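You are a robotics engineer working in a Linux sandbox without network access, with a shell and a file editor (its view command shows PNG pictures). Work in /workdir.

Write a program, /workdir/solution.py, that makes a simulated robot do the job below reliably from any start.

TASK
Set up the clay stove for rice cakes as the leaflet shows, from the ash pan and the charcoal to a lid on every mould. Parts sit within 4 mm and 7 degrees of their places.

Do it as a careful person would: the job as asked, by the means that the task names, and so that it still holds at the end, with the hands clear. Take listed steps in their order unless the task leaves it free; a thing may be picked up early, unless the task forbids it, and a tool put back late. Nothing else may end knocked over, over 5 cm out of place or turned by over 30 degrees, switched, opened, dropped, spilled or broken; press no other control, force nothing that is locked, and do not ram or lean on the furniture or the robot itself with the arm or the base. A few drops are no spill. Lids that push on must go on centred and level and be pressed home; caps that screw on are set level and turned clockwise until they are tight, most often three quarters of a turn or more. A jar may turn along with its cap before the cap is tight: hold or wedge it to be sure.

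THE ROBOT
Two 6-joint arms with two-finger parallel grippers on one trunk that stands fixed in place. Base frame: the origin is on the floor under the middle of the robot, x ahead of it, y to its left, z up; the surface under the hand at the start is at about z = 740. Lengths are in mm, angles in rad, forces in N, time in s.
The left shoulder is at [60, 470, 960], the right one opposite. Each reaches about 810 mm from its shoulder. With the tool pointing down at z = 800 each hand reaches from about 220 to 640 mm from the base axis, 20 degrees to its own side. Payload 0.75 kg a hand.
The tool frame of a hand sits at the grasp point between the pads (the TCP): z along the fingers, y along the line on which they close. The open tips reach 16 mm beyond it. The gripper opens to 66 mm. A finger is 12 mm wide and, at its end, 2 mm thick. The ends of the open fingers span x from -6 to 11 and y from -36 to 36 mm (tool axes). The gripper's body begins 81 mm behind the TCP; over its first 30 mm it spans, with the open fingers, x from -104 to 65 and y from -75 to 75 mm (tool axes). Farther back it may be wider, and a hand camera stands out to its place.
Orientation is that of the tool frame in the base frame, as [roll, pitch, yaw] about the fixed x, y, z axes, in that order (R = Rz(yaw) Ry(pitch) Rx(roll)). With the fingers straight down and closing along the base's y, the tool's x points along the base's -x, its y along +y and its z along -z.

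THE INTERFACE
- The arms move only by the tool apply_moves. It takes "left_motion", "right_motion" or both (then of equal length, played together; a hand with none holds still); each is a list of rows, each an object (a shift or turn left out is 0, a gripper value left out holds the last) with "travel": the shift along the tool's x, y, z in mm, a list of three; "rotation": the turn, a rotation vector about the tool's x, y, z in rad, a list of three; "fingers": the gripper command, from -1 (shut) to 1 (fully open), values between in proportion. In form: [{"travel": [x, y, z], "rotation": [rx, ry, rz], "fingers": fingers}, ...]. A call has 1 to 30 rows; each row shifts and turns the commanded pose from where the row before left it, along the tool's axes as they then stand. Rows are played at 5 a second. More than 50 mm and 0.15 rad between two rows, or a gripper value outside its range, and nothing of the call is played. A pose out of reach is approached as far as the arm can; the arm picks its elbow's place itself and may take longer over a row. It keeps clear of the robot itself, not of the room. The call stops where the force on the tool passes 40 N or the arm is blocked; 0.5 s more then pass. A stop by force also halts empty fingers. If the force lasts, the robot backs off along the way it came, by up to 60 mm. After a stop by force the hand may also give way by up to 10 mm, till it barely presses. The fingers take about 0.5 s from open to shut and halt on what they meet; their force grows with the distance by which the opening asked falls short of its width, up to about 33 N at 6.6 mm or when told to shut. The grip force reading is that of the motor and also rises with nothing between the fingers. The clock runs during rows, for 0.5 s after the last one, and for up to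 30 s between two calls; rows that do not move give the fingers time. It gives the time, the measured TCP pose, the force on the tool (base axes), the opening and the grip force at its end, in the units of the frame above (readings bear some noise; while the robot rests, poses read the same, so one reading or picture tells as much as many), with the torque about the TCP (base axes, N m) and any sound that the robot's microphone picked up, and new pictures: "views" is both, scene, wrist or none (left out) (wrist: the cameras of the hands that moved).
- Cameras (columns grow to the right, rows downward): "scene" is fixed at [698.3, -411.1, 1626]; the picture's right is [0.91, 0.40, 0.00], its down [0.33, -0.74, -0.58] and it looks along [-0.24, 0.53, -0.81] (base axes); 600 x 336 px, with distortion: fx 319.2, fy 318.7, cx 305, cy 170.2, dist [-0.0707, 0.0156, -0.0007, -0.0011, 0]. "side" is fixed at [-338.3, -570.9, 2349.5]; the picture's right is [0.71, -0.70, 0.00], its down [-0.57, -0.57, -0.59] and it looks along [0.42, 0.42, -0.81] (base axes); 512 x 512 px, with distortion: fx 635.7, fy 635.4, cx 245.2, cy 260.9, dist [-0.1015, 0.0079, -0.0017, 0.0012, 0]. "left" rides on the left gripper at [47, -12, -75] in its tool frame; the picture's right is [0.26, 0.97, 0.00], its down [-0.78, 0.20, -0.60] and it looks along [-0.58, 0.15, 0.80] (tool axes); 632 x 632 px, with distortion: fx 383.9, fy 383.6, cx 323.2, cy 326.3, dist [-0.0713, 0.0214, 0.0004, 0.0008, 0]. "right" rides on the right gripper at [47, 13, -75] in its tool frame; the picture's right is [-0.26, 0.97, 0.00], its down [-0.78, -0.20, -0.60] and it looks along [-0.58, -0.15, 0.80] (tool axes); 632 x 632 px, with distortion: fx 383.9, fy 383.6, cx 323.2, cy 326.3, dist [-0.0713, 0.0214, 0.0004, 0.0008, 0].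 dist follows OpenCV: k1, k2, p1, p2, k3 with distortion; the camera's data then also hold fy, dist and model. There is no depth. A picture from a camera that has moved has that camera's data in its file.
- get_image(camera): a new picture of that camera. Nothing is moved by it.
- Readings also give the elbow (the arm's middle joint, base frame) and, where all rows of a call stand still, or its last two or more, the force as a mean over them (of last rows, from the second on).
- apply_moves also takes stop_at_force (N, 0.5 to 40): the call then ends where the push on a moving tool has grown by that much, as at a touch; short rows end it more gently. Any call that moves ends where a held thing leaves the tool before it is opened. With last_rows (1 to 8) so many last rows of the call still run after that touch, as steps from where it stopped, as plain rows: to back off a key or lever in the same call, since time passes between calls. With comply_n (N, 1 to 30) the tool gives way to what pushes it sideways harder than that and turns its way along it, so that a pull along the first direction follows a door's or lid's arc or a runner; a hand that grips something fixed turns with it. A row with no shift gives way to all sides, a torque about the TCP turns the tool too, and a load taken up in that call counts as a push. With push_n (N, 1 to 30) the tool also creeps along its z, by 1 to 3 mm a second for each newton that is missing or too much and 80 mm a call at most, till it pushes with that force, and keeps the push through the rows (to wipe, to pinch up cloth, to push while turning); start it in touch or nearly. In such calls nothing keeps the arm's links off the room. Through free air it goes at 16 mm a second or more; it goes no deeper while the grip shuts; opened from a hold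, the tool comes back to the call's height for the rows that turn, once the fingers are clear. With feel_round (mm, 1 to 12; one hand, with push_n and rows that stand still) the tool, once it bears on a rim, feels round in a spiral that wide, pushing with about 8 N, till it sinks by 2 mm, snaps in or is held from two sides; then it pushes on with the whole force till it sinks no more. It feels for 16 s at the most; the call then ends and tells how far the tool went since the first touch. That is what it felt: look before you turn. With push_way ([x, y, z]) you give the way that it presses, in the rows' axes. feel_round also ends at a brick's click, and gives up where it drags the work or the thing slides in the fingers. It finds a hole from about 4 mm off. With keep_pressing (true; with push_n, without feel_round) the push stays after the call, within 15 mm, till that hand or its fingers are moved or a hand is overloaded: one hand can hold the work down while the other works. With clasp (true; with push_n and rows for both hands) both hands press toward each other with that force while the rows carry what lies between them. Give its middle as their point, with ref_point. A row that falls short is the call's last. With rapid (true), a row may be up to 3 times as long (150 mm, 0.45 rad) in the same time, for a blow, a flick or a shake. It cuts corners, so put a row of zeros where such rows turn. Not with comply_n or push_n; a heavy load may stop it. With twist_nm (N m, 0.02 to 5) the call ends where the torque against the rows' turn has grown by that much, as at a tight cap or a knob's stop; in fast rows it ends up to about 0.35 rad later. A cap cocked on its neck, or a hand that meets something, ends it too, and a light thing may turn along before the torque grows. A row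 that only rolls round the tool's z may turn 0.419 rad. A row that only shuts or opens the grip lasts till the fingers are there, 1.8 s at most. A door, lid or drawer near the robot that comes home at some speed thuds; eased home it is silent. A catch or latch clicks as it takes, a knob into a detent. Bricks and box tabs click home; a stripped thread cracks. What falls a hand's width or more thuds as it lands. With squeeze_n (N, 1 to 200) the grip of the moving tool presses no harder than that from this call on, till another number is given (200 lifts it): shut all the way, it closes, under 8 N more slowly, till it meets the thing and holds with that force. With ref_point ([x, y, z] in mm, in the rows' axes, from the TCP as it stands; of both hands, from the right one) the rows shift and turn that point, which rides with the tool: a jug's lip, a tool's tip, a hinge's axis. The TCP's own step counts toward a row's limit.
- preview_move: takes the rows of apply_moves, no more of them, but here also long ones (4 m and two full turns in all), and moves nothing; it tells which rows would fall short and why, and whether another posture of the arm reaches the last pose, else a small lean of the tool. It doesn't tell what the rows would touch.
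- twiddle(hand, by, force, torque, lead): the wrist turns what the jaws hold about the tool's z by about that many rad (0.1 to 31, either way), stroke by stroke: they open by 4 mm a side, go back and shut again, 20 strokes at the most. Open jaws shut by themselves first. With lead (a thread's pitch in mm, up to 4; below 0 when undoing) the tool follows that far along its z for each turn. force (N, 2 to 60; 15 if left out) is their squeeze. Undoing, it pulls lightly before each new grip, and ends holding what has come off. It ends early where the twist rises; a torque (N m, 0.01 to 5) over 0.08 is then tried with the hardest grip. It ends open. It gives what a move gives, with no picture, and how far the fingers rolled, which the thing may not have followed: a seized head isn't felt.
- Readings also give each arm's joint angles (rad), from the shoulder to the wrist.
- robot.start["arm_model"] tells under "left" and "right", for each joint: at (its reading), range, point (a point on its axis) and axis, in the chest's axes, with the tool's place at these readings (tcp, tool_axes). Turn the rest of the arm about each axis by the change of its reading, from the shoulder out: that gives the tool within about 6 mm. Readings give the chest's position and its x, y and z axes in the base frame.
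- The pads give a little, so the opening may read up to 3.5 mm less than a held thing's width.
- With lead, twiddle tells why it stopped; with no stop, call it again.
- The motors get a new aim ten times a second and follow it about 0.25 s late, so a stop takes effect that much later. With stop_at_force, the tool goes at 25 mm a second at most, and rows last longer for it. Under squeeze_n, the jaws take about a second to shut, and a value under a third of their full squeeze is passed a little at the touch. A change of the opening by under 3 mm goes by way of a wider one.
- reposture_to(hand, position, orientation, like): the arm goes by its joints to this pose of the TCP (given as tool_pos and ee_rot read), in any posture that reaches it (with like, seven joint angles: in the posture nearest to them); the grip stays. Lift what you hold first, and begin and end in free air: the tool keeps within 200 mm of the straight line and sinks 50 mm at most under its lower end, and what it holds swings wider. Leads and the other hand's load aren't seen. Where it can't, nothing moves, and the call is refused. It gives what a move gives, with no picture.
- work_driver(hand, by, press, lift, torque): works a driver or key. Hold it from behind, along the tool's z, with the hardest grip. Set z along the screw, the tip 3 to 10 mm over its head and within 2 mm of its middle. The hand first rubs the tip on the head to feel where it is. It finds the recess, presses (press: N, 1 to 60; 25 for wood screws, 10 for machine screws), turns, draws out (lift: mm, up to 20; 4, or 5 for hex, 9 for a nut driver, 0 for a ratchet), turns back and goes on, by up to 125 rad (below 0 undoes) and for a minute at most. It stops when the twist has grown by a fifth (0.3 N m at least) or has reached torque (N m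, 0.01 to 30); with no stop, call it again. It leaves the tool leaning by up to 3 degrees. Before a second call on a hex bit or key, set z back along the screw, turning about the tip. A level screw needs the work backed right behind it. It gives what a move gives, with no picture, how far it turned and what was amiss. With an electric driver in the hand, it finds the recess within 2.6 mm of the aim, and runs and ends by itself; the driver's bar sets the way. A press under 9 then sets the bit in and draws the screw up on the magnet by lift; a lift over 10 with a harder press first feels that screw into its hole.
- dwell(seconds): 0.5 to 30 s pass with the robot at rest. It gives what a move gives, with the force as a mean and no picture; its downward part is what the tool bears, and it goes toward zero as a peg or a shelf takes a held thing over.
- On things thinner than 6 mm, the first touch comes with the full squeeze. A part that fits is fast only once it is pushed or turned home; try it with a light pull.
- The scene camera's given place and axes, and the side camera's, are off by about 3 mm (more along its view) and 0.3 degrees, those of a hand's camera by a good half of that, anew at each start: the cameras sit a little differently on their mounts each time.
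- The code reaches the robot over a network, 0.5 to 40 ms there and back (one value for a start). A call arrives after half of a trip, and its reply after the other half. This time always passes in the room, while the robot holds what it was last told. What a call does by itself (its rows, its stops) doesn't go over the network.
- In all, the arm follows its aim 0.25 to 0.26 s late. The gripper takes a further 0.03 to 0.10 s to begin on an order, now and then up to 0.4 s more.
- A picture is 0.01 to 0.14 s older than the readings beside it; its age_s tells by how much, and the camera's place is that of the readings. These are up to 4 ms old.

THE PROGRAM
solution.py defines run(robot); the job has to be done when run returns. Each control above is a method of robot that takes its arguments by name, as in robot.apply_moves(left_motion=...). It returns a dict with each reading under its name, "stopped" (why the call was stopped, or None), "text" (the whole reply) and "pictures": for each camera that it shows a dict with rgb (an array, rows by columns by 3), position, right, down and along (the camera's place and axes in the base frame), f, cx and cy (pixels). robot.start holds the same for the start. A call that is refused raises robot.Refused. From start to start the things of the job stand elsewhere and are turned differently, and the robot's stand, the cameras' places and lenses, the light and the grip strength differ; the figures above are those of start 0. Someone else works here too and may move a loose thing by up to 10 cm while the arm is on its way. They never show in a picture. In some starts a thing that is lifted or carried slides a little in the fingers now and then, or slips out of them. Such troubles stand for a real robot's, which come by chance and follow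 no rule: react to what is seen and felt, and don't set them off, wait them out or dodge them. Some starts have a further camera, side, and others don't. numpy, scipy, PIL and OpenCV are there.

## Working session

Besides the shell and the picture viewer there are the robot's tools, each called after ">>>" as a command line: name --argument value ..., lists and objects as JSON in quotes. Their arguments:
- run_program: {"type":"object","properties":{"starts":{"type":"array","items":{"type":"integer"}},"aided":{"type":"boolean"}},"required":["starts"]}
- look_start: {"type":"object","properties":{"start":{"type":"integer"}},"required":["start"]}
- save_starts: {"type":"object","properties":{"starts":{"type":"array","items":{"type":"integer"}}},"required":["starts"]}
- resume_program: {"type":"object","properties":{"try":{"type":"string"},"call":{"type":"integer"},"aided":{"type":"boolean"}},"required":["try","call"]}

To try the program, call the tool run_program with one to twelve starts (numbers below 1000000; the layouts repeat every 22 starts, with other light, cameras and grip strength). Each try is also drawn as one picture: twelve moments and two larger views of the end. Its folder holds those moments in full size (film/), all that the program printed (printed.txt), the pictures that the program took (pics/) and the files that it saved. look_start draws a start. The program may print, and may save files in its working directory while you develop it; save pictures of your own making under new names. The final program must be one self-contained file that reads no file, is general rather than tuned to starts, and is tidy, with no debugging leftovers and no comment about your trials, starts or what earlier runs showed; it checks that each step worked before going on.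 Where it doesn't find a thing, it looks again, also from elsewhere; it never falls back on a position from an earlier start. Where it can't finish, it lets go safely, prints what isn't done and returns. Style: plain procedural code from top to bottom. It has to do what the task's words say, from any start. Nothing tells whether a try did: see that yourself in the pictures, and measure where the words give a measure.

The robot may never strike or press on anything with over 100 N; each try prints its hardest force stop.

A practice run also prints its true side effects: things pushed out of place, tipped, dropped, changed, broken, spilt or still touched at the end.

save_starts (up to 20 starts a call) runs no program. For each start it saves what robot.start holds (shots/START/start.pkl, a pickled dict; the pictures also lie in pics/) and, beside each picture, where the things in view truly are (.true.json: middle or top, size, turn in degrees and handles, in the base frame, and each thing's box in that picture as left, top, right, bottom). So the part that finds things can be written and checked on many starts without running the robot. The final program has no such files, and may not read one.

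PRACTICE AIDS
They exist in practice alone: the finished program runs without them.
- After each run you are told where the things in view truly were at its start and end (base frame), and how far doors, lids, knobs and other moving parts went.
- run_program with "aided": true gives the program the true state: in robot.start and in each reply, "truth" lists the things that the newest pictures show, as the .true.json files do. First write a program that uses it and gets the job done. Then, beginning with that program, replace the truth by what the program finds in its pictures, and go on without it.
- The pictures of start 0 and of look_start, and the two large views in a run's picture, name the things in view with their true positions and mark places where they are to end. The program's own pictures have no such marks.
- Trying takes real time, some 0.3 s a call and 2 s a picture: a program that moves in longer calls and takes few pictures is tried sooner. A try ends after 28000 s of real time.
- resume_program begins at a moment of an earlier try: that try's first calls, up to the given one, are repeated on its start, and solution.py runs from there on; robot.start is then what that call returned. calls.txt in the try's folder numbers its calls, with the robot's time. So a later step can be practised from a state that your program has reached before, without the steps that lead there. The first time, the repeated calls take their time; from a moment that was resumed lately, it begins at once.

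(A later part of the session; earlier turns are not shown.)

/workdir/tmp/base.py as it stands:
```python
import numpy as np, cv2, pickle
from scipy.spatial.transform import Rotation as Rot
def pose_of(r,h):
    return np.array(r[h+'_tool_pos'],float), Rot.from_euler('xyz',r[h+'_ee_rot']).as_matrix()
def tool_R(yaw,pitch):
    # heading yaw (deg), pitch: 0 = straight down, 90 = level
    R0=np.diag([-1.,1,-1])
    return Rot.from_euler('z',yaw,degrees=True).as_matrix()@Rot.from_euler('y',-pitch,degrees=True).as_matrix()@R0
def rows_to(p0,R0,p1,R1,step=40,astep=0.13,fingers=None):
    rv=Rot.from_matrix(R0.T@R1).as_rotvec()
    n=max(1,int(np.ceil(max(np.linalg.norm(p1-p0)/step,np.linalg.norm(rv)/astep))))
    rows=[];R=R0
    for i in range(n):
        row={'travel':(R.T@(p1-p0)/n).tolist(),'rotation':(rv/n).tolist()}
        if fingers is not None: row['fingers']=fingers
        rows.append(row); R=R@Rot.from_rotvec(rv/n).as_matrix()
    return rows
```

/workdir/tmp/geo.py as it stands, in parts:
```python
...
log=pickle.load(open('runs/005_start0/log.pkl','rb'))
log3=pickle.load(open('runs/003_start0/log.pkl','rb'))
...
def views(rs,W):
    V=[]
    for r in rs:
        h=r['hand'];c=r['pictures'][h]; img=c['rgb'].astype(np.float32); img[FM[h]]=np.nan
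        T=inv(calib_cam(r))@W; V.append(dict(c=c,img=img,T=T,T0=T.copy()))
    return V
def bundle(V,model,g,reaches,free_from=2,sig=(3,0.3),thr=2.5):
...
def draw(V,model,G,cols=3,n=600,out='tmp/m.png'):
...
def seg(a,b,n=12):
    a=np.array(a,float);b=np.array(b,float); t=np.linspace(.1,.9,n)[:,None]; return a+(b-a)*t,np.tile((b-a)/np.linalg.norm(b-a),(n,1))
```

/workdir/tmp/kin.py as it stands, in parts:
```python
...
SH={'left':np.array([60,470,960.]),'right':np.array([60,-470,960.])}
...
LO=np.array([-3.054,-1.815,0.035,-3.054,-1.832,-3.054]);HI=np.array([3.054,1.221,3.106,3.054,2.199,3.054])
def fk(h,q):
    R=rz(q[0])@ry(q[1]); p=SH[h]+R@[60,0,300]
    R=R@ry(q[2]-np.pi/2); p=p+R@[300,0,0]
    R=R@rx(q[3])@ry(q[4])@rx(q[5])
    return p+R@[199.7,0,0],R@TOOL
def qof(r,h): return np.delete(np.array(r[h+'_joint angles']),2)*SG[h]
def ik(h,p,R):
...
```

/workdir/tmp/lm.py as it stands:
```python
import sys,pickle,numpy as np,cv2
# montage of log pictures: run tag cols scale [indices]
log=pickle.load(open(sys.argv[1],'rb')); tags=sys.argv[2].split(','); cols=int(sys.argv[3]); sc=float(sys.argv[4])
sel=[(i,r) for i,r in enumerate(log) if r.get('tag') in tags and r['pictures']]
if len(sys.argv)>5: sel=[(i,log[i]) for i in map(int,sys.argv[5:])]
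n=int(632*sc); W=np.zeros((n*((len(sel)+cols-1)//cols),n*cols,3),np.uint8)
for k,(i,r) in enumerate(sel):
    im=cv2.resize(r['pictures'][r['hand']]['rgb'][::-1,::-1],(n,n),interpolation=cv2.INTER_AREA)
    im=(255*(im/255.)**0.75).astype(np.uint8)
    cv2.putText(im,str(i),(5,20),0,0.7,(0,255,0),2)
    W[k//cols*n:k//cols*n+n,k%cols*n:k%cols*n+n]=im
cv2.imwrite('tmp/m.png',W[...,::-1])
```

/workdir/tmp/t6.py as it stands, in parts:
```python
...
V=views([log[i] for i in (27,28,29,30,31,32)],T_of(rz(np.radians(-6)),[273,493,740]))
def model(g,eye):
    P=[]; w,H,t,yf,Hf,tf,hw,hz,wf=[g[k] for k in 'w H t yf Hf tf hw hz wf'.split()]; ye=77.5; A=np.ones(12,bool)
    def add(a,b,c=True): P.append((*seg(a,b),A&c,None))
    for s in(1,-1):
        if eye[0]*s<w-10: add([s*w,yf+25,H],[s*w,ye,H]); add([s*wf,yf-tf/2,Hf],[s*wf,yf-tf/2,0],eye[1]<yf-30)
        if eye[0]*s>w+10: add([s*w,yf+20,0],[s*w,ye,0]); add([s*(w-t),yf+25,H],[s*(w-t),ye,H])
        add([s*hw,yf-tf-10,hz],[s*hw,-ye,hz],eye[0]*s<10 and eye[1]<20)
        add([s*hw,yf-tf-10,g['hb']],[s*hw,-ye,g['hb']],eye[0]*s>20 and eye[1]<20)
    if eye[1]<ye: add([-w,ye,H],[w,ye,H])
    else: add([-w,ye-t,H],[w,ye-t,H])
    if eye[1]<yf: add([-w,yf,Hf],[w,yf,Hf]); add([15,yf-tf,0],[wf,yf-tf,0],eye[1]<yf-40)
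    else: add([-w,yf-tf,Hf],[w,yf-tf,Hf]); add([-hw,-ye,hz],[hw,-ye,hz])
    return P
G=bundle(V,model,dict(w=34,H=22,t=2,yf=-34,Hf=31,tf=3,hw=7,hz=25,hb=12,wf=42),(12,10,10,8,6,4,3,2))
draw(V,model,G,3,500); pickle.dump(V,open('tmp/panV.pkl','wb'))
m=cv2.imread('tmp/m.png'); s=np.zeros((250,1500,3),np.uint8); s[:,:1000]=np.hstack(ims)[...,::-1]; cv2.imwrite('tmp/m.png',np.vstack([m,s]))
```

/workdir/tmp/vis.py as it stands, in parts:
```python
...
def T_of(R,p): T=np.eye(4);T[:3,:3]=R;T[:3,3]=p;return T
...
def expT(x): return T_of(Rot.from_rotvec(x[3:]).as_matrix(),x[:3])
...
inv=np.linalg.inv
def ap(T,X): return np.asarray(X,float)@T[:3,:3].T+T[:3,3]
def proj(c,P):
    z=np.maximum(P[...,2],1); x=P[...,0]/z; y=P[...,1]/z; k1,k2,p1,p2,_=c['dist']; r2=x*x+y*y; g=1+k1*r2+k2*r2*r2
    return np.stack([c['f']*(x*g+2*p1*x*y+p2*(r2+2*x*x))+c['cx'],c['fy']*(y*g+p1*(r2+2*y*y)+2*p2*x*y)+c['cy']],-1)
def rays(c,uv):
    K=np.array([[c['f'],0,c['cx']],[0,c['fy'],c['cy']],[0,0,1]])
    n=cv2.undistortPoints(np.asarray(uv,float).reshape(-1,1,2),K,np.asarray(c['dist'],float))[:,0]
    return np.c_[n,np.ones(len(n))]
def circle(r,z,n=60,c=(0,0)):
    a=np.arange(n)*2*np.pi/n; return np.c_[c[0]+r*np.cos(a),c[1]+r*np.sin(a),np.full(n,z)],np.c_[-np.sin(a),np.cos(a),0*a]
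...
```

View /workdir/tmp/m.png

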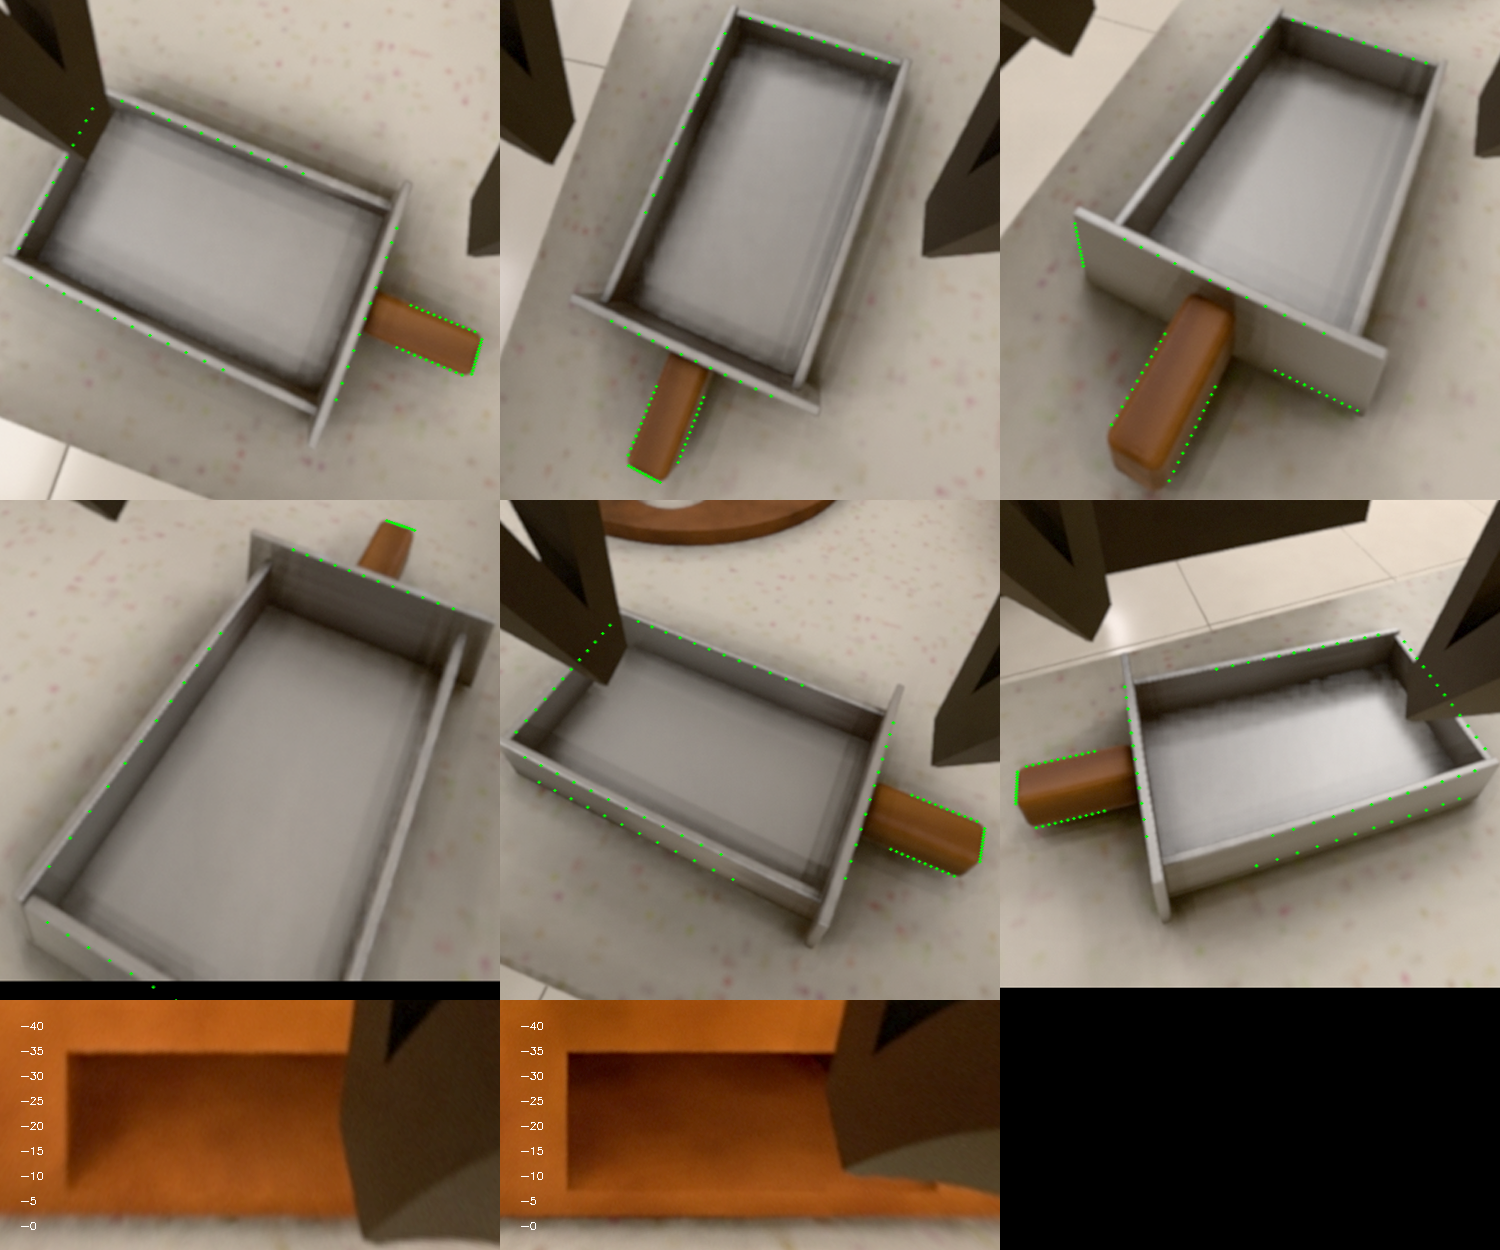

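```bash
cd /workdir; cat > tmp/t7.py <<'E'
import sys; sys.path.insert(0,'tmp')
from geo import *
src=open('tmp/t6.py').read(); exec(src[src.index('def model'):src.index('G=bundle')])
V=pickle.load(open('tmp/panV.pkl','rb')); G={'w': 34.5, 'H': 17.3, 't': 0.7, 'yf': -39.0, 'Hf': 25.7, 'tf': 1.7, 'hw': 6.8, 'hz': 21.2, 'hb': 6.9, 'wf': 43.2}
def back(k,p):
    v=V[k]; uv=np.vstack([proj(v['c'],ap(v['T'],X[vis])) for X,D,vis,w in model(G,inv(v['T'])[:3,3])]); u=np.clip(uv,0,631); n=500
    c=(u.min(0)+u.max(0))/2; hf=(u.max(0)-u.min(0)).max()/2+12; s=n/2/hf
    return c+(n/2-(np.array(p)-[k%3*n,k//3*n]))/s
obs=[(0,'F+',407,183),(0,'F-',315,444),(0,'E-',5,260),(0,'J+',392,203),(0,'J-',316,413),
(1,'F-',573,298),(1,'F+',818,408),(1,'E-',736,7),(1,'E+',908,61),(1,'J+',801,383),
(2,'F-',1078,211),(2,'F+',1385,352),(2,'B-',1087,278),(2,'B+',1370,415),(2,'E-',1281,11),(2,'E+',1445,66),
(3,'F+',252,533),(3,'F-',492,623),(3,'B-',470,686),(3,'E+',20,897),(3,'D+',30,940),(3,'J+',265,566),(3,'J-',458,640),
(4,'F+',900,686),(4,'F-',818,925),(4,'B-',812,946),(4,'E-',502,741),(4,'D-',517,779),(4,'J+',888,710),(4,'J-',820,899),
(5,'F-',1127,655),(5,'F+',1158,882),(5,'B+',1165,920),(5,'E-',1397,630),(5,'E+',1498,762),(5,'D+',1478,800),(5,'J-',1135,684),(5,'J+',1163,860)]
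O=[(k,n,back(k,(x,y))) for k,n,x,y in obs]
def F(x):
    w,H,yf,Hf,wf=x[:5]; o=[]
    for k,n,p in O:
        s=1 if n[1]=='+' else -1; X=dict(F=[s*wf,yf-1.25,Hf],B=[s*wf,yf-1.25,0],E=[s*w,77.5,H],D=[s*w,77.5,0],J=[s*(w-1),yf,H])[n[0]]
        o+=list(proj(V[k]['c'],ap(V[k]['T0']@expT(x[5+6*k:11+6*k]),X))-p)
    return np.r_[o,x[5:]/np.tile([3,3,2,.005,.005,.015],6),(wf-42)*5]
S=least_squares(F,np.r_[34,22,-38,31,42,np.zeros(36)],loss='soft_l1',x_scale='jac'); print(S.x[:5],S.x[5:].reshape(6,6)[:,:3],np.abs(S.fun[:76]).mean())
for k,v in enumerate(V): v['T']=v['T0']@expT(S.x[5+6*k:11+6*k])
def model(g,eye):
    P=[]; w,H,t,yf,Hf,tf,hw,hz,hb,ye,yh=[g[k] for k in 'w H t yf Hf tf hw hz hb ye yh'.split()]; wf=42; A=np.ones(12,bool); L=[1/3]*3; Bn=[-1,0,1]
    def add(a,b,c,wt,s=1): X,D=seg(a,b); P.append((X,D*s,A&c,wt))
    for s in(1,-1):
        add([s*(w-t),yf+25,H],[s*(w-t),ye,H],True,L,s)
        add([s*w,yf+25,H],[s*w,ye,H],eye[0]*s<w-10,L,-s)
        add([s*w,yf+25,0],[s*w,ye,0],eye[0]*s>w+20,L,-s)
        add([s*hw,yf-tf-10,hz],[s*hw,yh,hz],eye[0]*s<0 and eye[1]<20,Bn,-s)
        add([s*hw,yf-tf-10,hb],[s*hw,yh,hb],eye[0]*s>20 and eye[1]<20,Bn,-s)
    add([-w,ye-t,H],[w,ye-t,H],True,L,-1); add([-w,ye,H],[w,ye,H],eye[1]<ye,L)
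    add([-w,yf,Hf],[w,yf,Hf],True,L); add([-hw,yh,hz],[hw,yh,hz],eye[1]>-60,Bn)
    add([12,yf-tf,Hf],[wf,yf-tf,Hf],eye[1]>-20,L,-1);add([-wf,yf-tf,Hf],[-12,yf-tf,Hf],eye[1]>-20,L,-1)
    return P
w,H,yf,Hf,wf=S.x[:5]
G=bundle(V,model,dict(w=w,H=H,t=2,yf=yf,Hf=Hf,tf=2.5,hw=6,hz=Hf-4,hb=Hf-18,ye=77.5,yh=-77.5),(4,3,2,2),free_from=1,sig=(2,.2)); draw(V,model,G,3,450)
E
python3 tmp/t7.py
```

```text
[ 34.22  21.06 -35.65  29.93  41.25] [[ 0.32 -2.06 -1.26]
 [-0.58 -0.68 -1.38]
 [-0.5  -3.19 -0.88]
 [ 0.08 -1.46 -2.11]
 [ 0.98 -1.35 -0.02]
 [-1.58 -1.97 -1.23]] 1.2051860460316253
{'w': 34.8, 'H': 19.5, 't': 2.5, 'yf': -37.5, 'Hf': 28.9, 'tf': 2.6, 'hw': 6.1, 'hz': 21.8, 'hb': 13.5, 'ye': 76.4, 'yh': -76.3}
[0.2, 0.15, 0.18, 0.17, 0.28, 0.2] [[0.2, -0.3, -0.3], [-1.0, 0.5, 0.5], [-1.9, -0.7, -0.4], [0.1, 0.8, 1.1], [2.0, 0.6, -0.0], [-2.2, -0.9, 0.5]]
```

View /workdir/tmp/m.png

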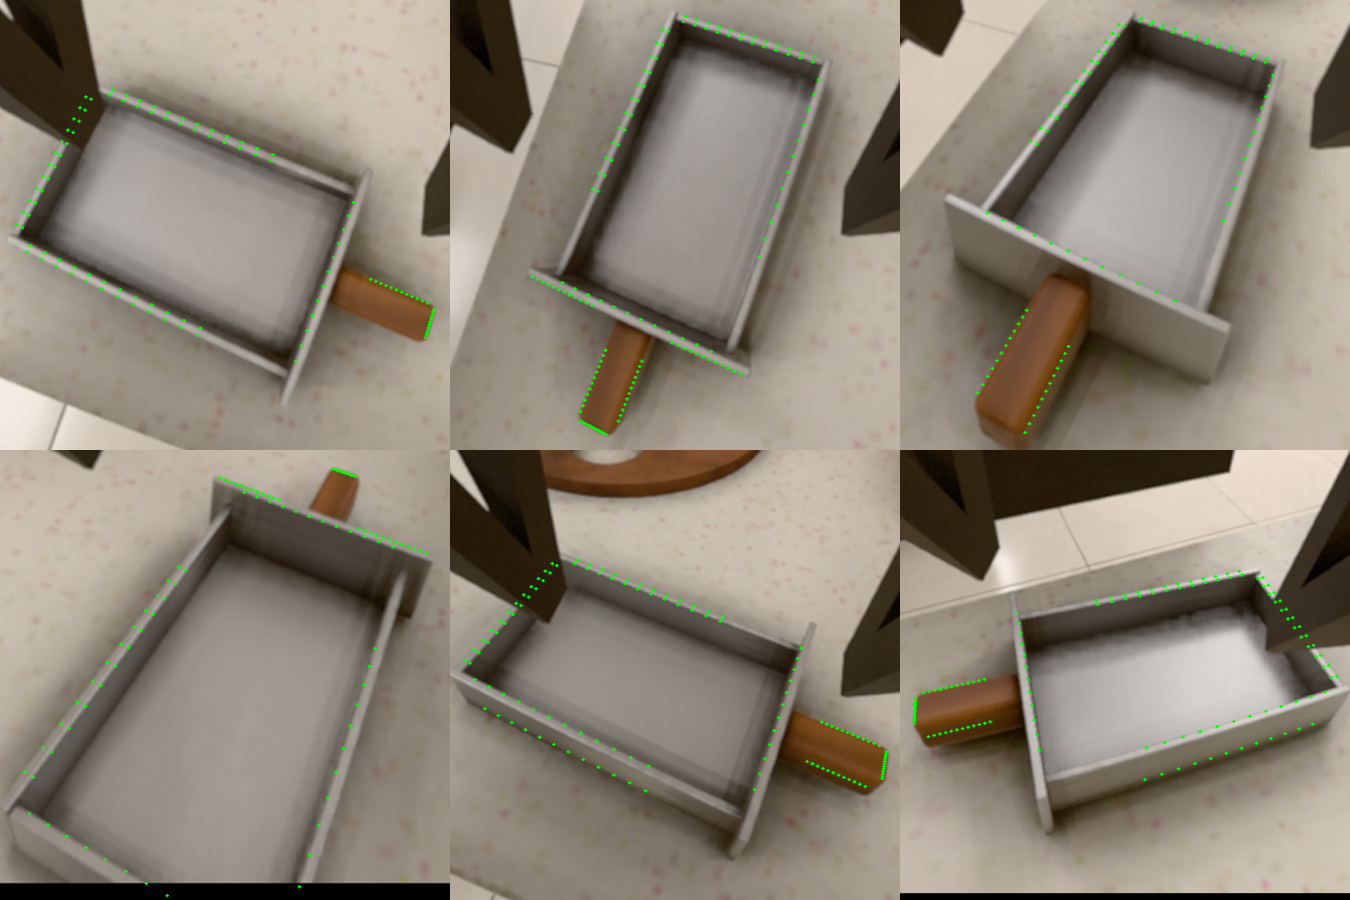

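```bash
cd /workdir; cat > tmp/t8.py <<'E'
import sys; sys.path.insert(0,'tmp')
from geo import *
def lathe(prof,eye,n=48,w=[0,0,1]):
    P=[]; prof=np.array(prof,float)
    for i in range(1,len(prof)-1):
        X,D=circle(*prof[i],n); rad=np.c_[D[:,1],-D[:,0]]; E=eye-X; er=(E[:,:2]*rad).sum(1)
        f=[er*(b[1]-a[1])-E[:,2]*(b[0]-a[0])>0 for a,b in((prof[i-1],prof[i]),(prof[i],prof[i+1]))]
        P.append((X,D*np.where(f[1],1,-1)[:,None],f[0]!=f[1],w))
    return P
def limbs(r,z0,z1,eye,w=[0,0,1]):
    a=np.arctan2(eye[1],eye[0]); b=np.arccos(min(1,r/np.hypot(*eye[:2])))
    return [(lambda X,D:(X,D*s,np.full(5,b>.7),w))(*seg([r*np.cos(a+s*b),r*np.sin(a+s*b),z0],[r*np.cos(a+s*b),r*np.sin(a+s*b),z1],5)) for s in(1,-1)]
def recentre(V,pick):
    for v in V:
        im=v['c']['rgb'].astype(float); m=pick(im)&np.isfinite(v['img'][...,0]); n,l,st,ce=cv2.connectedComponentsWithStats(cv2.morphologyEx(m.astype(np.uint8),cv2.MORPH_OPEN,np.ones((5,5))))
        p=proj(v['c'],ap(v['T'],[0,0,14])); k=np.linalg.norm(ce[1:]-p,axis=1).argmin()+1
        a=rays(v['c'],ce[k])[0]; b=ap(v['T'],[0,0,14]); ax=np.cross(b/np.linalg.norm(b),a/np.linalg.norm(a)); v['T']=expT(np.r_[0,0,0,ax])@v['T']; v['T0']=v['T'].copy()
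clay=lambda im:(im[...,0]>1.6*im[...,2])&(im[...,0]>25)
tiles=[]
V=views([log[51],log[52],log[53]],T_of(np.eye(3),[479,-47,740])); V+=views([log[46],log[47],log3[10]][1:2],T_of(np.eye(3),[270,266,740]))[:0]; V+=views([log[i] for i in (30,41,44)][:1],T_of(np.eye(3),[270,266,740])); recentre(V,clay)
def mould(g,eye):
    P=lathe([(0,g['z0']),(28,g['z0']),(28,g['z1']),(27,22),(0,22)],eye)+limbs(28,g['z0'],g['z1'],eye)
    X,D=circle(g['ri'],g['zi'],48); P.append((X,D,((eye-X)*X)[:,:2].sum(1)>0,[1,0,0]))
    X,D=circle(g['r0'],0,48); e=eye-X; P.append((X,-D,((e*X)[:,:2].sum(1)/g['r0']>1.3*e[:,2]),[0,0,1]))
    return P
G=bundle(V,mould,dict(z0=11,z1=21,ri=24,zi=22,r0=17),(12,8,6,4,3,2,2),sig=(6,1)); draw(V,mould,G,4,400); tiles.append(cv2.imread('tmp/m.png'))
V=views([log[51],log[52],log[53],log[44]],T_of(np.eye(3),[514,69,740])); recentre(V,clay)
def lid(g,eye):
    P=lathe([(0,g['z0']),(29,g['z0']),(29,g['z1']),(6,g['z2']),(0,g['z2'])],eye)
    K=lathe([(0,g['k0']),(g['rk'],g['k0']),(g['rk'],g['k1']),(g['rk']-1,34),(0,34)],eye,24)+limbs(g['rk'],g['k0'],g['k1'],eye)
    def off(X): Y=X+(X-eye)*((X[:,2]-9)/(eye[2]-X[:,2]))[:,None]; return np.hypot(Y[:,0],Y[:,1])>36
    def free(X): u=(eye-X)[:,:2]; return (np.abs(u[:,0]*X[:,1]-u[:,1]*X[:,0])/np.linalg.norm(u,axis=1)>11)|((u*X[:,:2]).sum(1)>0)
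    return [(X,D,v&free(X),w) for X,D,v,w in P]+[(X,D,v&off(X),w) for X,D,v,w in K]
G=bundle(V,lid,dict(z0=6,z1=8,z2=17,k0=22,k1=33,rk=9),(10,8,6,4,3,2,2),sig=(6,1)); draw(V,lid,G,4,400); tiles.append(cv2.imread('tmp/m.png'))
V=views([log[i] for i in(34,35,36,37)],T_of(np.eye(3),[261,692,740]))
def basket(g,eye):
    P=lathe([(0,0),(g['r0'],0),(55,g['H']),(0,g['H'])],eye)+limbs(55,5,g['H'],eye)
    X,D=circle(g['ri'],g['H'],48); P.append((X,D,((eye-X)*X)[:,:2].sum(1)>0,[2,2,0]))
    return P+lathe([(0,g['k0']),(g['rk'],g['k0']),(g['rk'],g['k1']),(0,g['k1'])],eye,24,[-2,-2,0])+limbs(g['rk'],g['k0'],g['k1'],eye,[-2,-2,0])
G=bundle(V,basket,dict(r0=54,H=32,ri=52,k0=44,k1=56,rk=9),(15,10,8,6,4,3,2,2),sig=(2,.3),thr=1.5); draw(V,basket,G,4,400); tiles.append(cv2.imread('tmp/m.png'))
cv2.imwrite('tmp/m.png',np.vstack(tiles))
E
python3 tmp/t8.py
```

```text
{'z0': 13.0, 'z1': 21.0, 'ri': 24.6, 'zi': 21.9, 'r0': 8.3}
[0.1, 0.14, 0.11, 1.05] [[-0.0, 1.2, 10.1], [-3.2, -1.6, 7.6], [-3.2, -1.4, 8.1], [-0.7, -4.1, 0.5]]
{'z0': 0.8, 'z1': 9.2, 'z2': 17.0, 'k0': 22.9, 'k1': 33.1, 'rk': 8.9}
[0.22, 0.25, 0.6, 1.31] [[1.8, 2.6, 5.2], [1.7, 2.5, 4.9], [1.2, 1.1, 4.7], [4.5, -9.9, -3.6]]
{'r0': 55.1, 'H': 29.6, 'ri': 52.9, 'k0': 40.8, 'k1': 53.9, 'rk': 9.1}
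[0.11, 0.11, 0.16, 0.13] [[-1.9, 1.9, -2.1], [-1.8, 3.4, -0.9], [-1.6, 3.4, 0.2], [0.2, 4.0, -0.3]]
```

View /workdir/tmp/m.png

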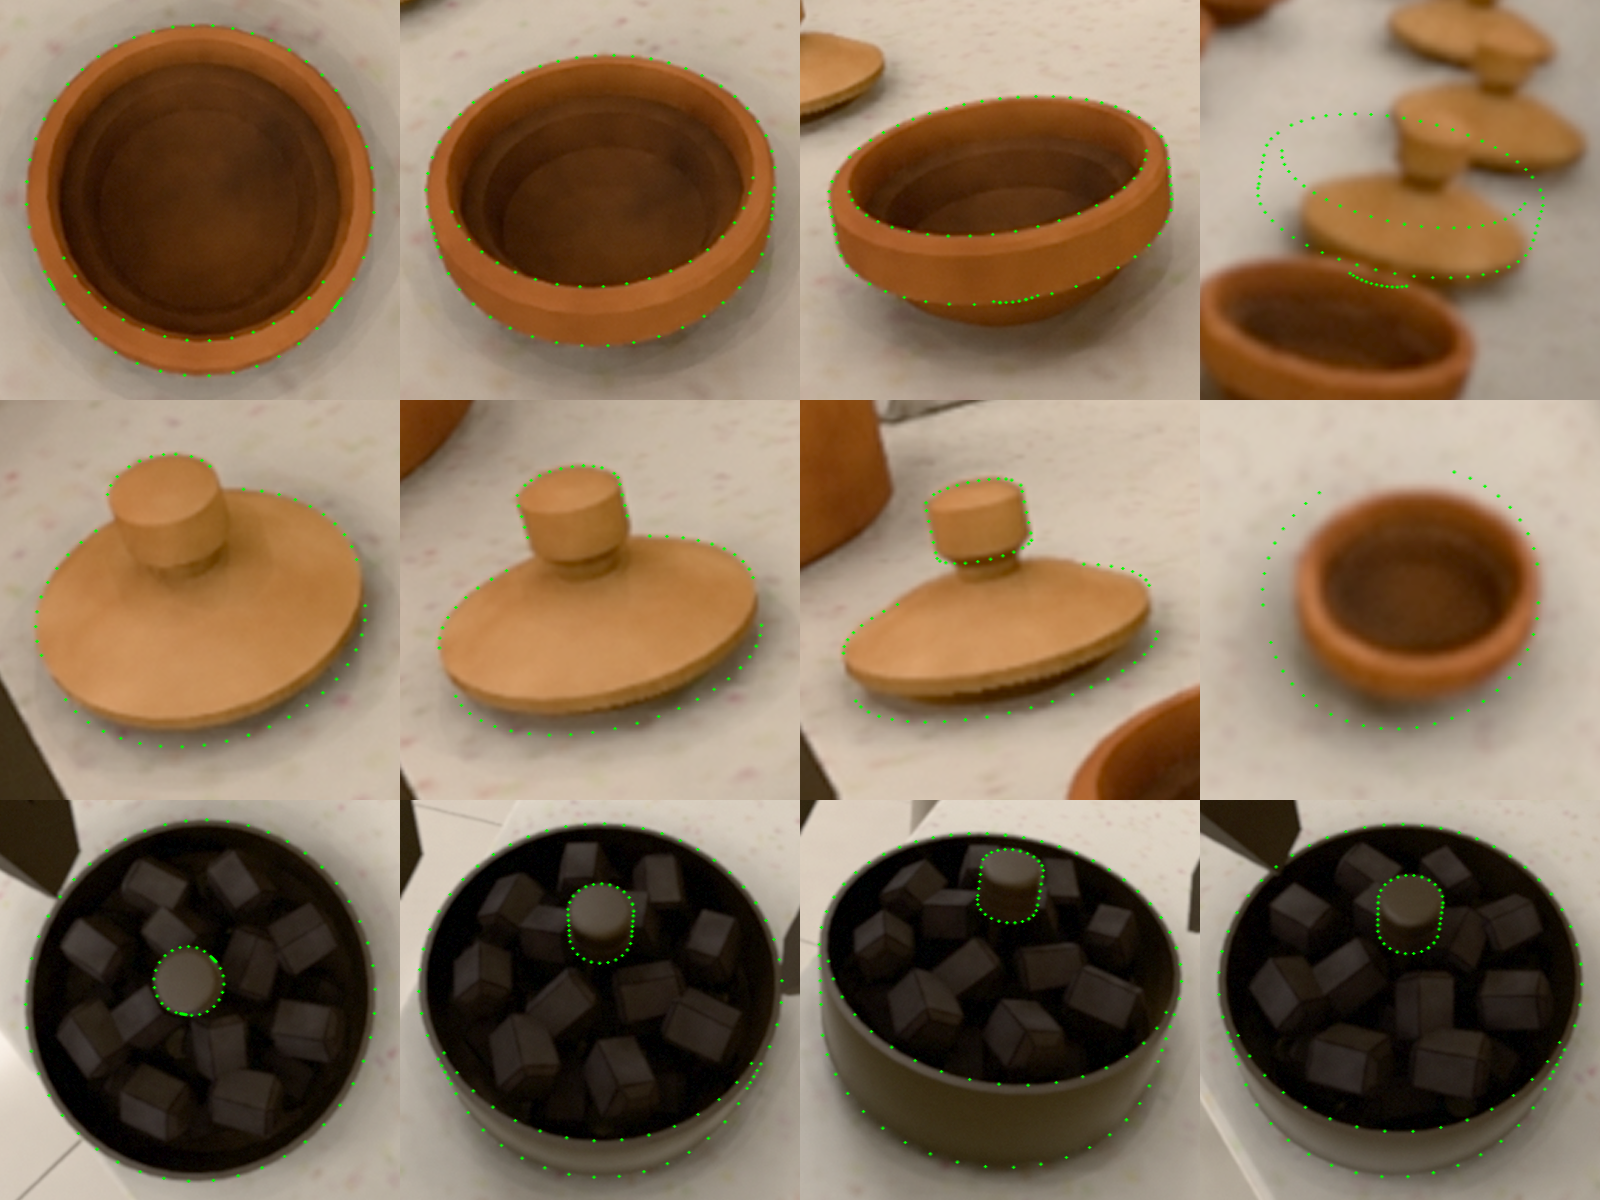

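```bash
cd /workdir; cat > tmp/exp.py <<'E'
class X:
    def __init__(s,robot):
        s.robot=robot; s.r=robot.start; s.log=[]; s.q={h:ik(h,*pose_of(s.r,h)) for h in SH}
    def goq(s,h,q,tag='',fingers=None,views='none',wait=0,step=40,**k):
        q0=s.q[h]; n=1
        while True:
            P=[fk(h,q0+(q-q0)*i/n) for i in range(n+1)]
            rows=[dict(travel=(a[1].T@(b[0]-a[0])).tolist(),rotation=Rot.from_matrix(a[1].T@b[1]).as_rotvec().tolist()) for a,b in zip(P,P[1:])]
            if all(np.linalg.norm(r['travel'])<step and np.linalg.norm(r['rotation'])<.145 for r in rows): break
            n+=1
        if fingers is not None: rows[0]['fingers']=fingers
        rows+=[{}]*wait
        while rows:
            r=s.robot.apply_moves(**{h+'_motion':rows[:30]},views=views if len(rows)<=30 else 'none',**k); rows=rows[30:]
        s.q[h]=q; r.pop('truth',None); r.update(tag=tag,hand=h,qcmd=q); s.log.append(r); s.r=r
        if r['stopped'] or 'reach' in r['text']: print(tag,r['stopped'],r['text'][-400:])
        return r
    def go(s,h,p,R,tag='',**k):
        q=ik(h,np.array(p,float),R)
        if q is None or (q<LO).any() or (q>HI).any() or q[4]<.2: print('skip',tag,p,q); return
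        return s.goq(h,q,tag,**k)
E
cat tmp/base.py tmp/kin.py tmp/exp.py > solution.py; cat >> solution.py <<'E'
def run(robot):
    x=X(robot); go=x.go
    go('right',[400,-150,1050],tool_R(90,30))
    for yaw in (0,-90,-170,90):
        go('left',[400,130,1000],tool_R(yaw,0))
        go('right',[380,-100,1040],tool_R(90,48),'hand',views='both' if yaw==0 else 'wrist')
    go('left',[400,130,1000],tool_R(0,0),fingers=-1,wait=3)
    go('right',[380,-100,1040],tool_R(90,48),'hand',views='wrist')
    go('right',[350,-300,1050],tool_R(30,0))
    for f in (-1,-.75,-.5,0,.5,.7,1):
        go('left',[500,500,1000],tool_R(0,-10),'fingers',fingers=f,wait=4,views='wrist')
    p=np.array([500,450,1000.]); R=tool_R(0,10)
    go('left',p+[0,0,50],R,'dyn'); go('left',p,R,'dyn'); go('left',p,R,'dyn'); go('left',p,R,'dyn',wait=10)
    q=x.q['left'].copy()
    for st in [.3]*6+[-.3]*14+[.6]*6+[-1.5]*3+[3,-3,.2,.2,.1,.1]:
        q=q+np.radians(st)*np.array([1,1,-1,1,1,1]); x.goq('left',q,'step')
    go('left',[400,277,1000],tool_R(-20,0),fingers=-1)
    go('left',[486,277,1000],tool_R(-20,10))
    go('left',[486,277,845],tool_R(-20,10),'push')
    for d in range(70,200,15): go('left',[486,277+d,845],tool_R(-20,10),'push',step=10)
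    go('left',[486,430,845],tool_R(-20,10),'push')
    go('left',[486,430,1000],tool_R(-20,10),'push')
    pickle.dump(x.log,open('log.pkl','wb'))
E
```

```text
(no output)
```

>>> run_program --starts '[0]' --aided true

```text
start 0: the program ran to its end; ended at 89 s after 73 calls; force stops 0; side effects: none; picture: runs/006_start0/film.png
truly, at the start (base frame, mm): clay stove middle [486.0, 277.0, 800.0], turned -85.0 degrees; ash pan middle [273.0, 493.0, 756.0], turned -6.0 degrees; charcoal basket middle [261.0, 692.0, 768.0], turned 138.0 degrees; mould plate middle [491.0, 609.0, 745.0], turned -77.0 degrees; clay mould middle [270.0, 266.0, 751.0], turned -61.0 degrees; mould lid middle [258.0, -22.0, 757.0], turned -52.0 degrees; clay mould middle [278.0, -109.0, 751.0], turned -95.0 degrees; mould lid middle [260.0, 166.0, 757.0], turned -103.0 degrees; clay mould middle [346.0, -4.0, 751.0], turned -86.0 degrees; mould lid middle [399.0, -139.0, 757.0], turned -101.0 degrees; clay mould middle [360.0, 84.0, 751.0], turned -92.0 degrees; mould lid middle [313.0, -196.0, 757.0], turned -81.0 degrees; clay mould middle [479.0, -47.0, 751.0], turned -42.0 degrees; mould lid middle [514.0, 69.0, 757.0], turned -90.0 degrees; clay mould middle [635.0, -81.0, 751.0], turned -171.0 degrees; mould lid middle [529.0, -198.0, 757.0], turned 41.0 degrees
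truly, at the end (base frame, mm): clay stove middle [482.0, 351.0, 800.0], turned -91.0 degrees; ash pan middle [273.0, 493.0, 756.0], turned -6.0 degrees; charcoal basket middle [261.0, 692.0, 768.0], turned 138.0 degrees; mould plate middle [491.0, 609.0, 745.0], turned -77.0 degrees; clay mould middle [270.0, 266.0, 751.0], turned -61.0 degrees; mould lid middle [258.0, -22.0, 757.0], turned -52.0 degrees; clay mould middle [278.0, -109.0, 751.0], turned -95.0 degrees; mould lid middle [260.0, 166.0, 757.0], turned -103.0 degrees; clay mould middle [346.0, -4.0, 751.0], turned -86.0 degrees; mould lid middle [399.0, -139.0, 757.0], turned -101.0 degrees; clay mould middle [360.0, 84.0, 751.0], turned -92.0 degrees; mould lid middle [313.0, -196.0, 757.0], turned -81.0 degrees; clay mould middle [479.0, -47.0, 751.0], turned -42.0 degrees; mould lid middle [514.0, 69.0, 757.0], turned -90.0 degrees; clay mould middle [635.0, -81.0, 751.0], turned -171.0 degrees; mould lid middle [529.0, -198.0, 757.0], turned 41.0 degrees
```

```bash
cd /workdir; cat > tmp/t2.py <<'E'
import sys; sys.path.insert(0,'tmp')
from vis import *
log=pickle.load(open('runs/006_start0/log.pkl','rb'))
t=0;qp=None
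for i,r in enumerate(log):
    h=r['hand']; q=qof(r,h)
    if r['tag'] in('dyn','step'): print(i,round(r['clock']-t,1),'cmd step %.1f'%np.degrees(r['qcmd']-cp)[1],'moved',np.degrees(q-qp),'err',np.degrees(q-r['qcmd']))
    if r['tag']=='push': print(i,fk(h,r['qcmd'])[0],r['left_tool_pos'],r['left_force'])
    if r['tag']=='fingers': print(i,r['left_opening'],r['left_grip_force'])
    t=r['clock'];qp=q;cp=r['qcmd']
E
python3 tmp/t2.py;  python3 tmp/lm.py runs/006_start0/log.pkl hand,fingers 4 0.6
```

```text
12 0.1 26.1
13 8.1 0.1
14 16.2 0.0
15 32.9 0.0
16 48.9 0.1
17 56.1 0.0
18 65.8 0.1
19 1.2 cmd step -14.9 moved [ -6.25 -13.87  12.15   0.   -17.13  -6.07] err [ 0.3   1.5  -0.48 -0.33  0.85  0.58]
20 0.9 cmd step 0.8 moved [ 0.   -0.23  8.65  0.   -9.28 -0.23] err [ 0.3   0.47 -0.33 -0.35  0.87  0.43]
21 0.8 cmd step 0.0 moved [ 0.    0.    0.29  0.   -0.29  0.  ] err [ 0.3   0.47 -0.04 -0.35  0.58  0.43]
22 2.7 cmd step 0.0 moved [ 0.   -0.11  0.11  0.   -0.11  0.  ] err [ 0.3   0.36  0.07 -0.35  0.47  0.43]
23 0.7 cmd step 0.3 moved [0.11 0.   0.   0.   0.   0.  ] err [ 0.12  0.06  0.37 -0.65  0.17  0.13]
24 0.8 cmd step 0.3 moved [0.23 0.   0.   0.52 0.   0.23] err [ 0.05 -0.24  0.67 -0.43 -0.13  0.06]
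25 0.7 cmd step 0.3 moved [ 0.17  0.   -0.4   0.4   0.4   0.17] err [-0.08 -0.54  0.57 -0.33 -0.03 -0.07]
26 0.7 cmd step 0.3 moved [ 0.4   0.34 -0.63  0.    0.52  0.4 ] err [ 0.02 -0.5   0.24 -0.63  0.19  0.04]
27 0.8 cmd step 0.3 moved [0.29 0.06 0.   0.11 0.06 0.34] err [ 0.01 -0.74  0.54 -0.82 -0.06  0.08]
28 0.7 cmd step 0.3 moved [ 0.34  0.52 -0.52  0.52  0.4   0.17] err [ 0.05 -0.53  0.33 -0.6   0.04 -0.05]
29 0.7 cmd step -0.3 moved [ 0.    0.    0.    0.   -0.06  0.  ] err [ 0.35 -0.23  0.03 -0.3   0.29  0.25]
30 0.8 cmd step -0.3 moved [-0.34  0.    0.   -0.23 -0.11 -0.17] err [ 0.31  0.07 -0.27 -0.23  0.47  0.38]
31 0.7 cmd step -0.3 moved [-0.29  0.    0.23 -0.29 -0.23 -0.34] err [ 0.32  0.37 -0.34 -0.22  0.54  0.34]
32 0.7 cmd step -0.3 moved [-0.4   0.11  0.4   0.   -0.46 -0.4 ] err [ 0.22  0.79 -0.24  0.08  0.38  0.23]
33 0.8 cmd step -0.3 moved [-0.17 -0.11  0.17 -0.52 -0.23 -0.06] err [ 0.35  0.97 -0.37 -0.13  0.46  0.48]
34 0.7 cmd step -0.3 moved [-0.4   0.    0.34 -0.29 -0.52 -0.4 ] err [ 0.25  1.27 -0.33 -0.12  0.24  0.38]
35 0.7 cmd step -0.3 moved [-0.34  0.    0.4  -0.29 -0.4  -0.23] err [ 0.2   1.57 -0.23 -0.11  0.14  0.45]
36 0.8 cmd step -0.3 moved [-0.17  0.    0.06 -0.23  0.   -0.17] err [ 0.33  1.87 -0.47 -0.03  0.44  0.57]
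37 0.7 cmd step -0.3 moved [-0.23 -0.57  0.63 -0.4  -0.57 -0.74] err [ 0.4   1.6  -0.14 -0.14  0.17  0.13]
38 0.7 cmd step -0.3 moved [-0.4  -0.23  0.11 -0.17  0.   -0.29] err [ 0.3   1.67 -0.32 -0.01  0.47  0.14]
39 0.8 cmd step -0.3 moved [-0.17 -0.57  0.69 -0.52 -0.8  -0.11] err [ 0.43  1.4   0.06 -0.22 -0.04  0.33]
40 0.8 cmd step -0.3 moved [-0.29  0.    0.   -0.29  0.   -0.29] err [ 0.44  1.7  -0.24 -0.21  0.26  0.34]
41 0.7 cmd step -0.3 moved [-0.63 -0.34  0.17  0.   -0.29 -0.57] err [ 0.11  1.65 -0.36  0.09  0.28  0.07]
42 0.7 cmd step -0.3 moved [ 0.   -0.17  0.23 -0.8  -0.23  0.  ] err [ 0.41  1.78 -0.43 -0.41  0.35  0.37]
43 0.8 cmd step 0.6 moved [0.23 0.   0.06 0.4  0.11 0.17] err [ 0.04  1.18  0.22 -0.61 -0.14 -0.06]
44 0.7 cmd step 0.6 moved [ 0.57  0.   -0.06  0.69  0.29  1.03] err [ 0.01  0.58  0.77 -0.52 -0.45  0.37]
45 0.7 cmd step 0.6 moved [ 0.69  0.   -0.63  0.52  0.63  0.46] err [ 0.1  -0.02  0.74 -0.61 -0.42  0.23]
46 0.8 cmd step 0.6 moved [ 0.52  0.   -0.69  0.69  0.69  0.52] err [ 0.02 -0.62  0.65 -0.52 -0.33  0.15]
47 0.7 cmd step 0.6 moved [ 0.63  0.52 -0.57  0.57  0.57  0.52] err [ 0.05 -0.7   0.67 -0.55 -0.36  0.06]
48 0.7 cmd step 0.6 moved [ 0.57  0.46 -0.4   0.63  0.63  0.57] err [ 0.02 -0.84  0.87 -0.52 -0.33  0.04]
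49 0.8 cmd step -1.5 moved [-0.97  0.11  0.29 -1.38 -0.63 -0.8 ] err [ 0.55  0.77 -0.34 -0.39  0.54  0.73]
50 0.7 cmd step -1.5 moved [-1.6  -0.69  1.32 -1.43 -1.2  -1.66] err [ 0.44  1.58 -0.52 -0.32  0.84  0.57]
51 0.7 cmd step -1.5 moved [-1.43 -1.43  1.49 -1.38 -1.55 -1.72] err [ 0.51  1.65 -0.53 -0.2   0.79  0.35]
52 0.8 cmd step 3.0 moved [ 2.29  0.63 -1.89  2.69  1.95  2.41] err [-0.2  -0.72  0.58 -0.51 -0.26 -0.24]
53 0.7 cmd step -3.0 moved [-2.35 -0.63  1.89 -2.52 -2.06 -2.52] err [ 0.45  1.65 -0.53 -0.03  0.68  0.24]
54 0.7 cmd step 0.2 moved [-0.11 -0.06  0.17 -0.11 -0.29 -0.06] err [ 0.14  1.39 -0.16 -0.34  0.19 -0.02]
55 0.7 cmd step 0.2 moved [ 0.17 -0.11  0.    0.    0.    0.06] err [ 0.11  1.08  0.04 -0.54 -0.01 -0.16]
56 0.8 cmd step 0.1 moved [0.  0.  0.  0.4 0.  0.4] err [ 0.01  0.98  0.14 -0.24 -0.11  0.14]
57 0.7 cmd step 0.1 moved [0.   0.   0.   0.   0.   0.11] err [-0.09  0.88  0.24 -0.34 -0.21  0.15]
60 [486. 277. 845.] [484.9, 276.2, 854.9] [0.5, 0.0, 4.1]
61 [486. 347. 845.] [483.4, 346.0, 834.7] [11.0, -3.3, -3.4]
62 [486. 362. 845.] [483.2, 353.7, 835.9] [11.2, -8.8, -3.6]
63 [486. 377. 845.] [482.3, 355.8, 839.5] [12.0, -18.6, -3.0]
64 [486. 392. 845.] [482.5, 370.7, 840.5] [10.9, -17.7, -0.8]
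65 [486. 407. 845.] [484.6, 384.8, 841.4] [9.7, -17.2, 0.8]
66 [486. 422. 845.] [485.0, 396.3, 843.0] [9.3, -15.8, 2.0]
67 [486. 437. 845.] [487.3, 413.3, 843.9] [9.3, -17.5, 3.5]
68 [486. 452. 845.] [487.3, 427.5, 844.4] [8.6, -16.9, 3.3]
69 [486. 467. 845.] [487.5, 435.5, 846.2] [5.7, -21.0, 8.2]
70 [486. 430. 845.] [486.7, 431.1, 846.0] [2.6, 0.6, 0.7]
71 [ 486.  430. 1000.] [484.0, 429.8, 985.0] [0.2, -1.0, -5.7]
```

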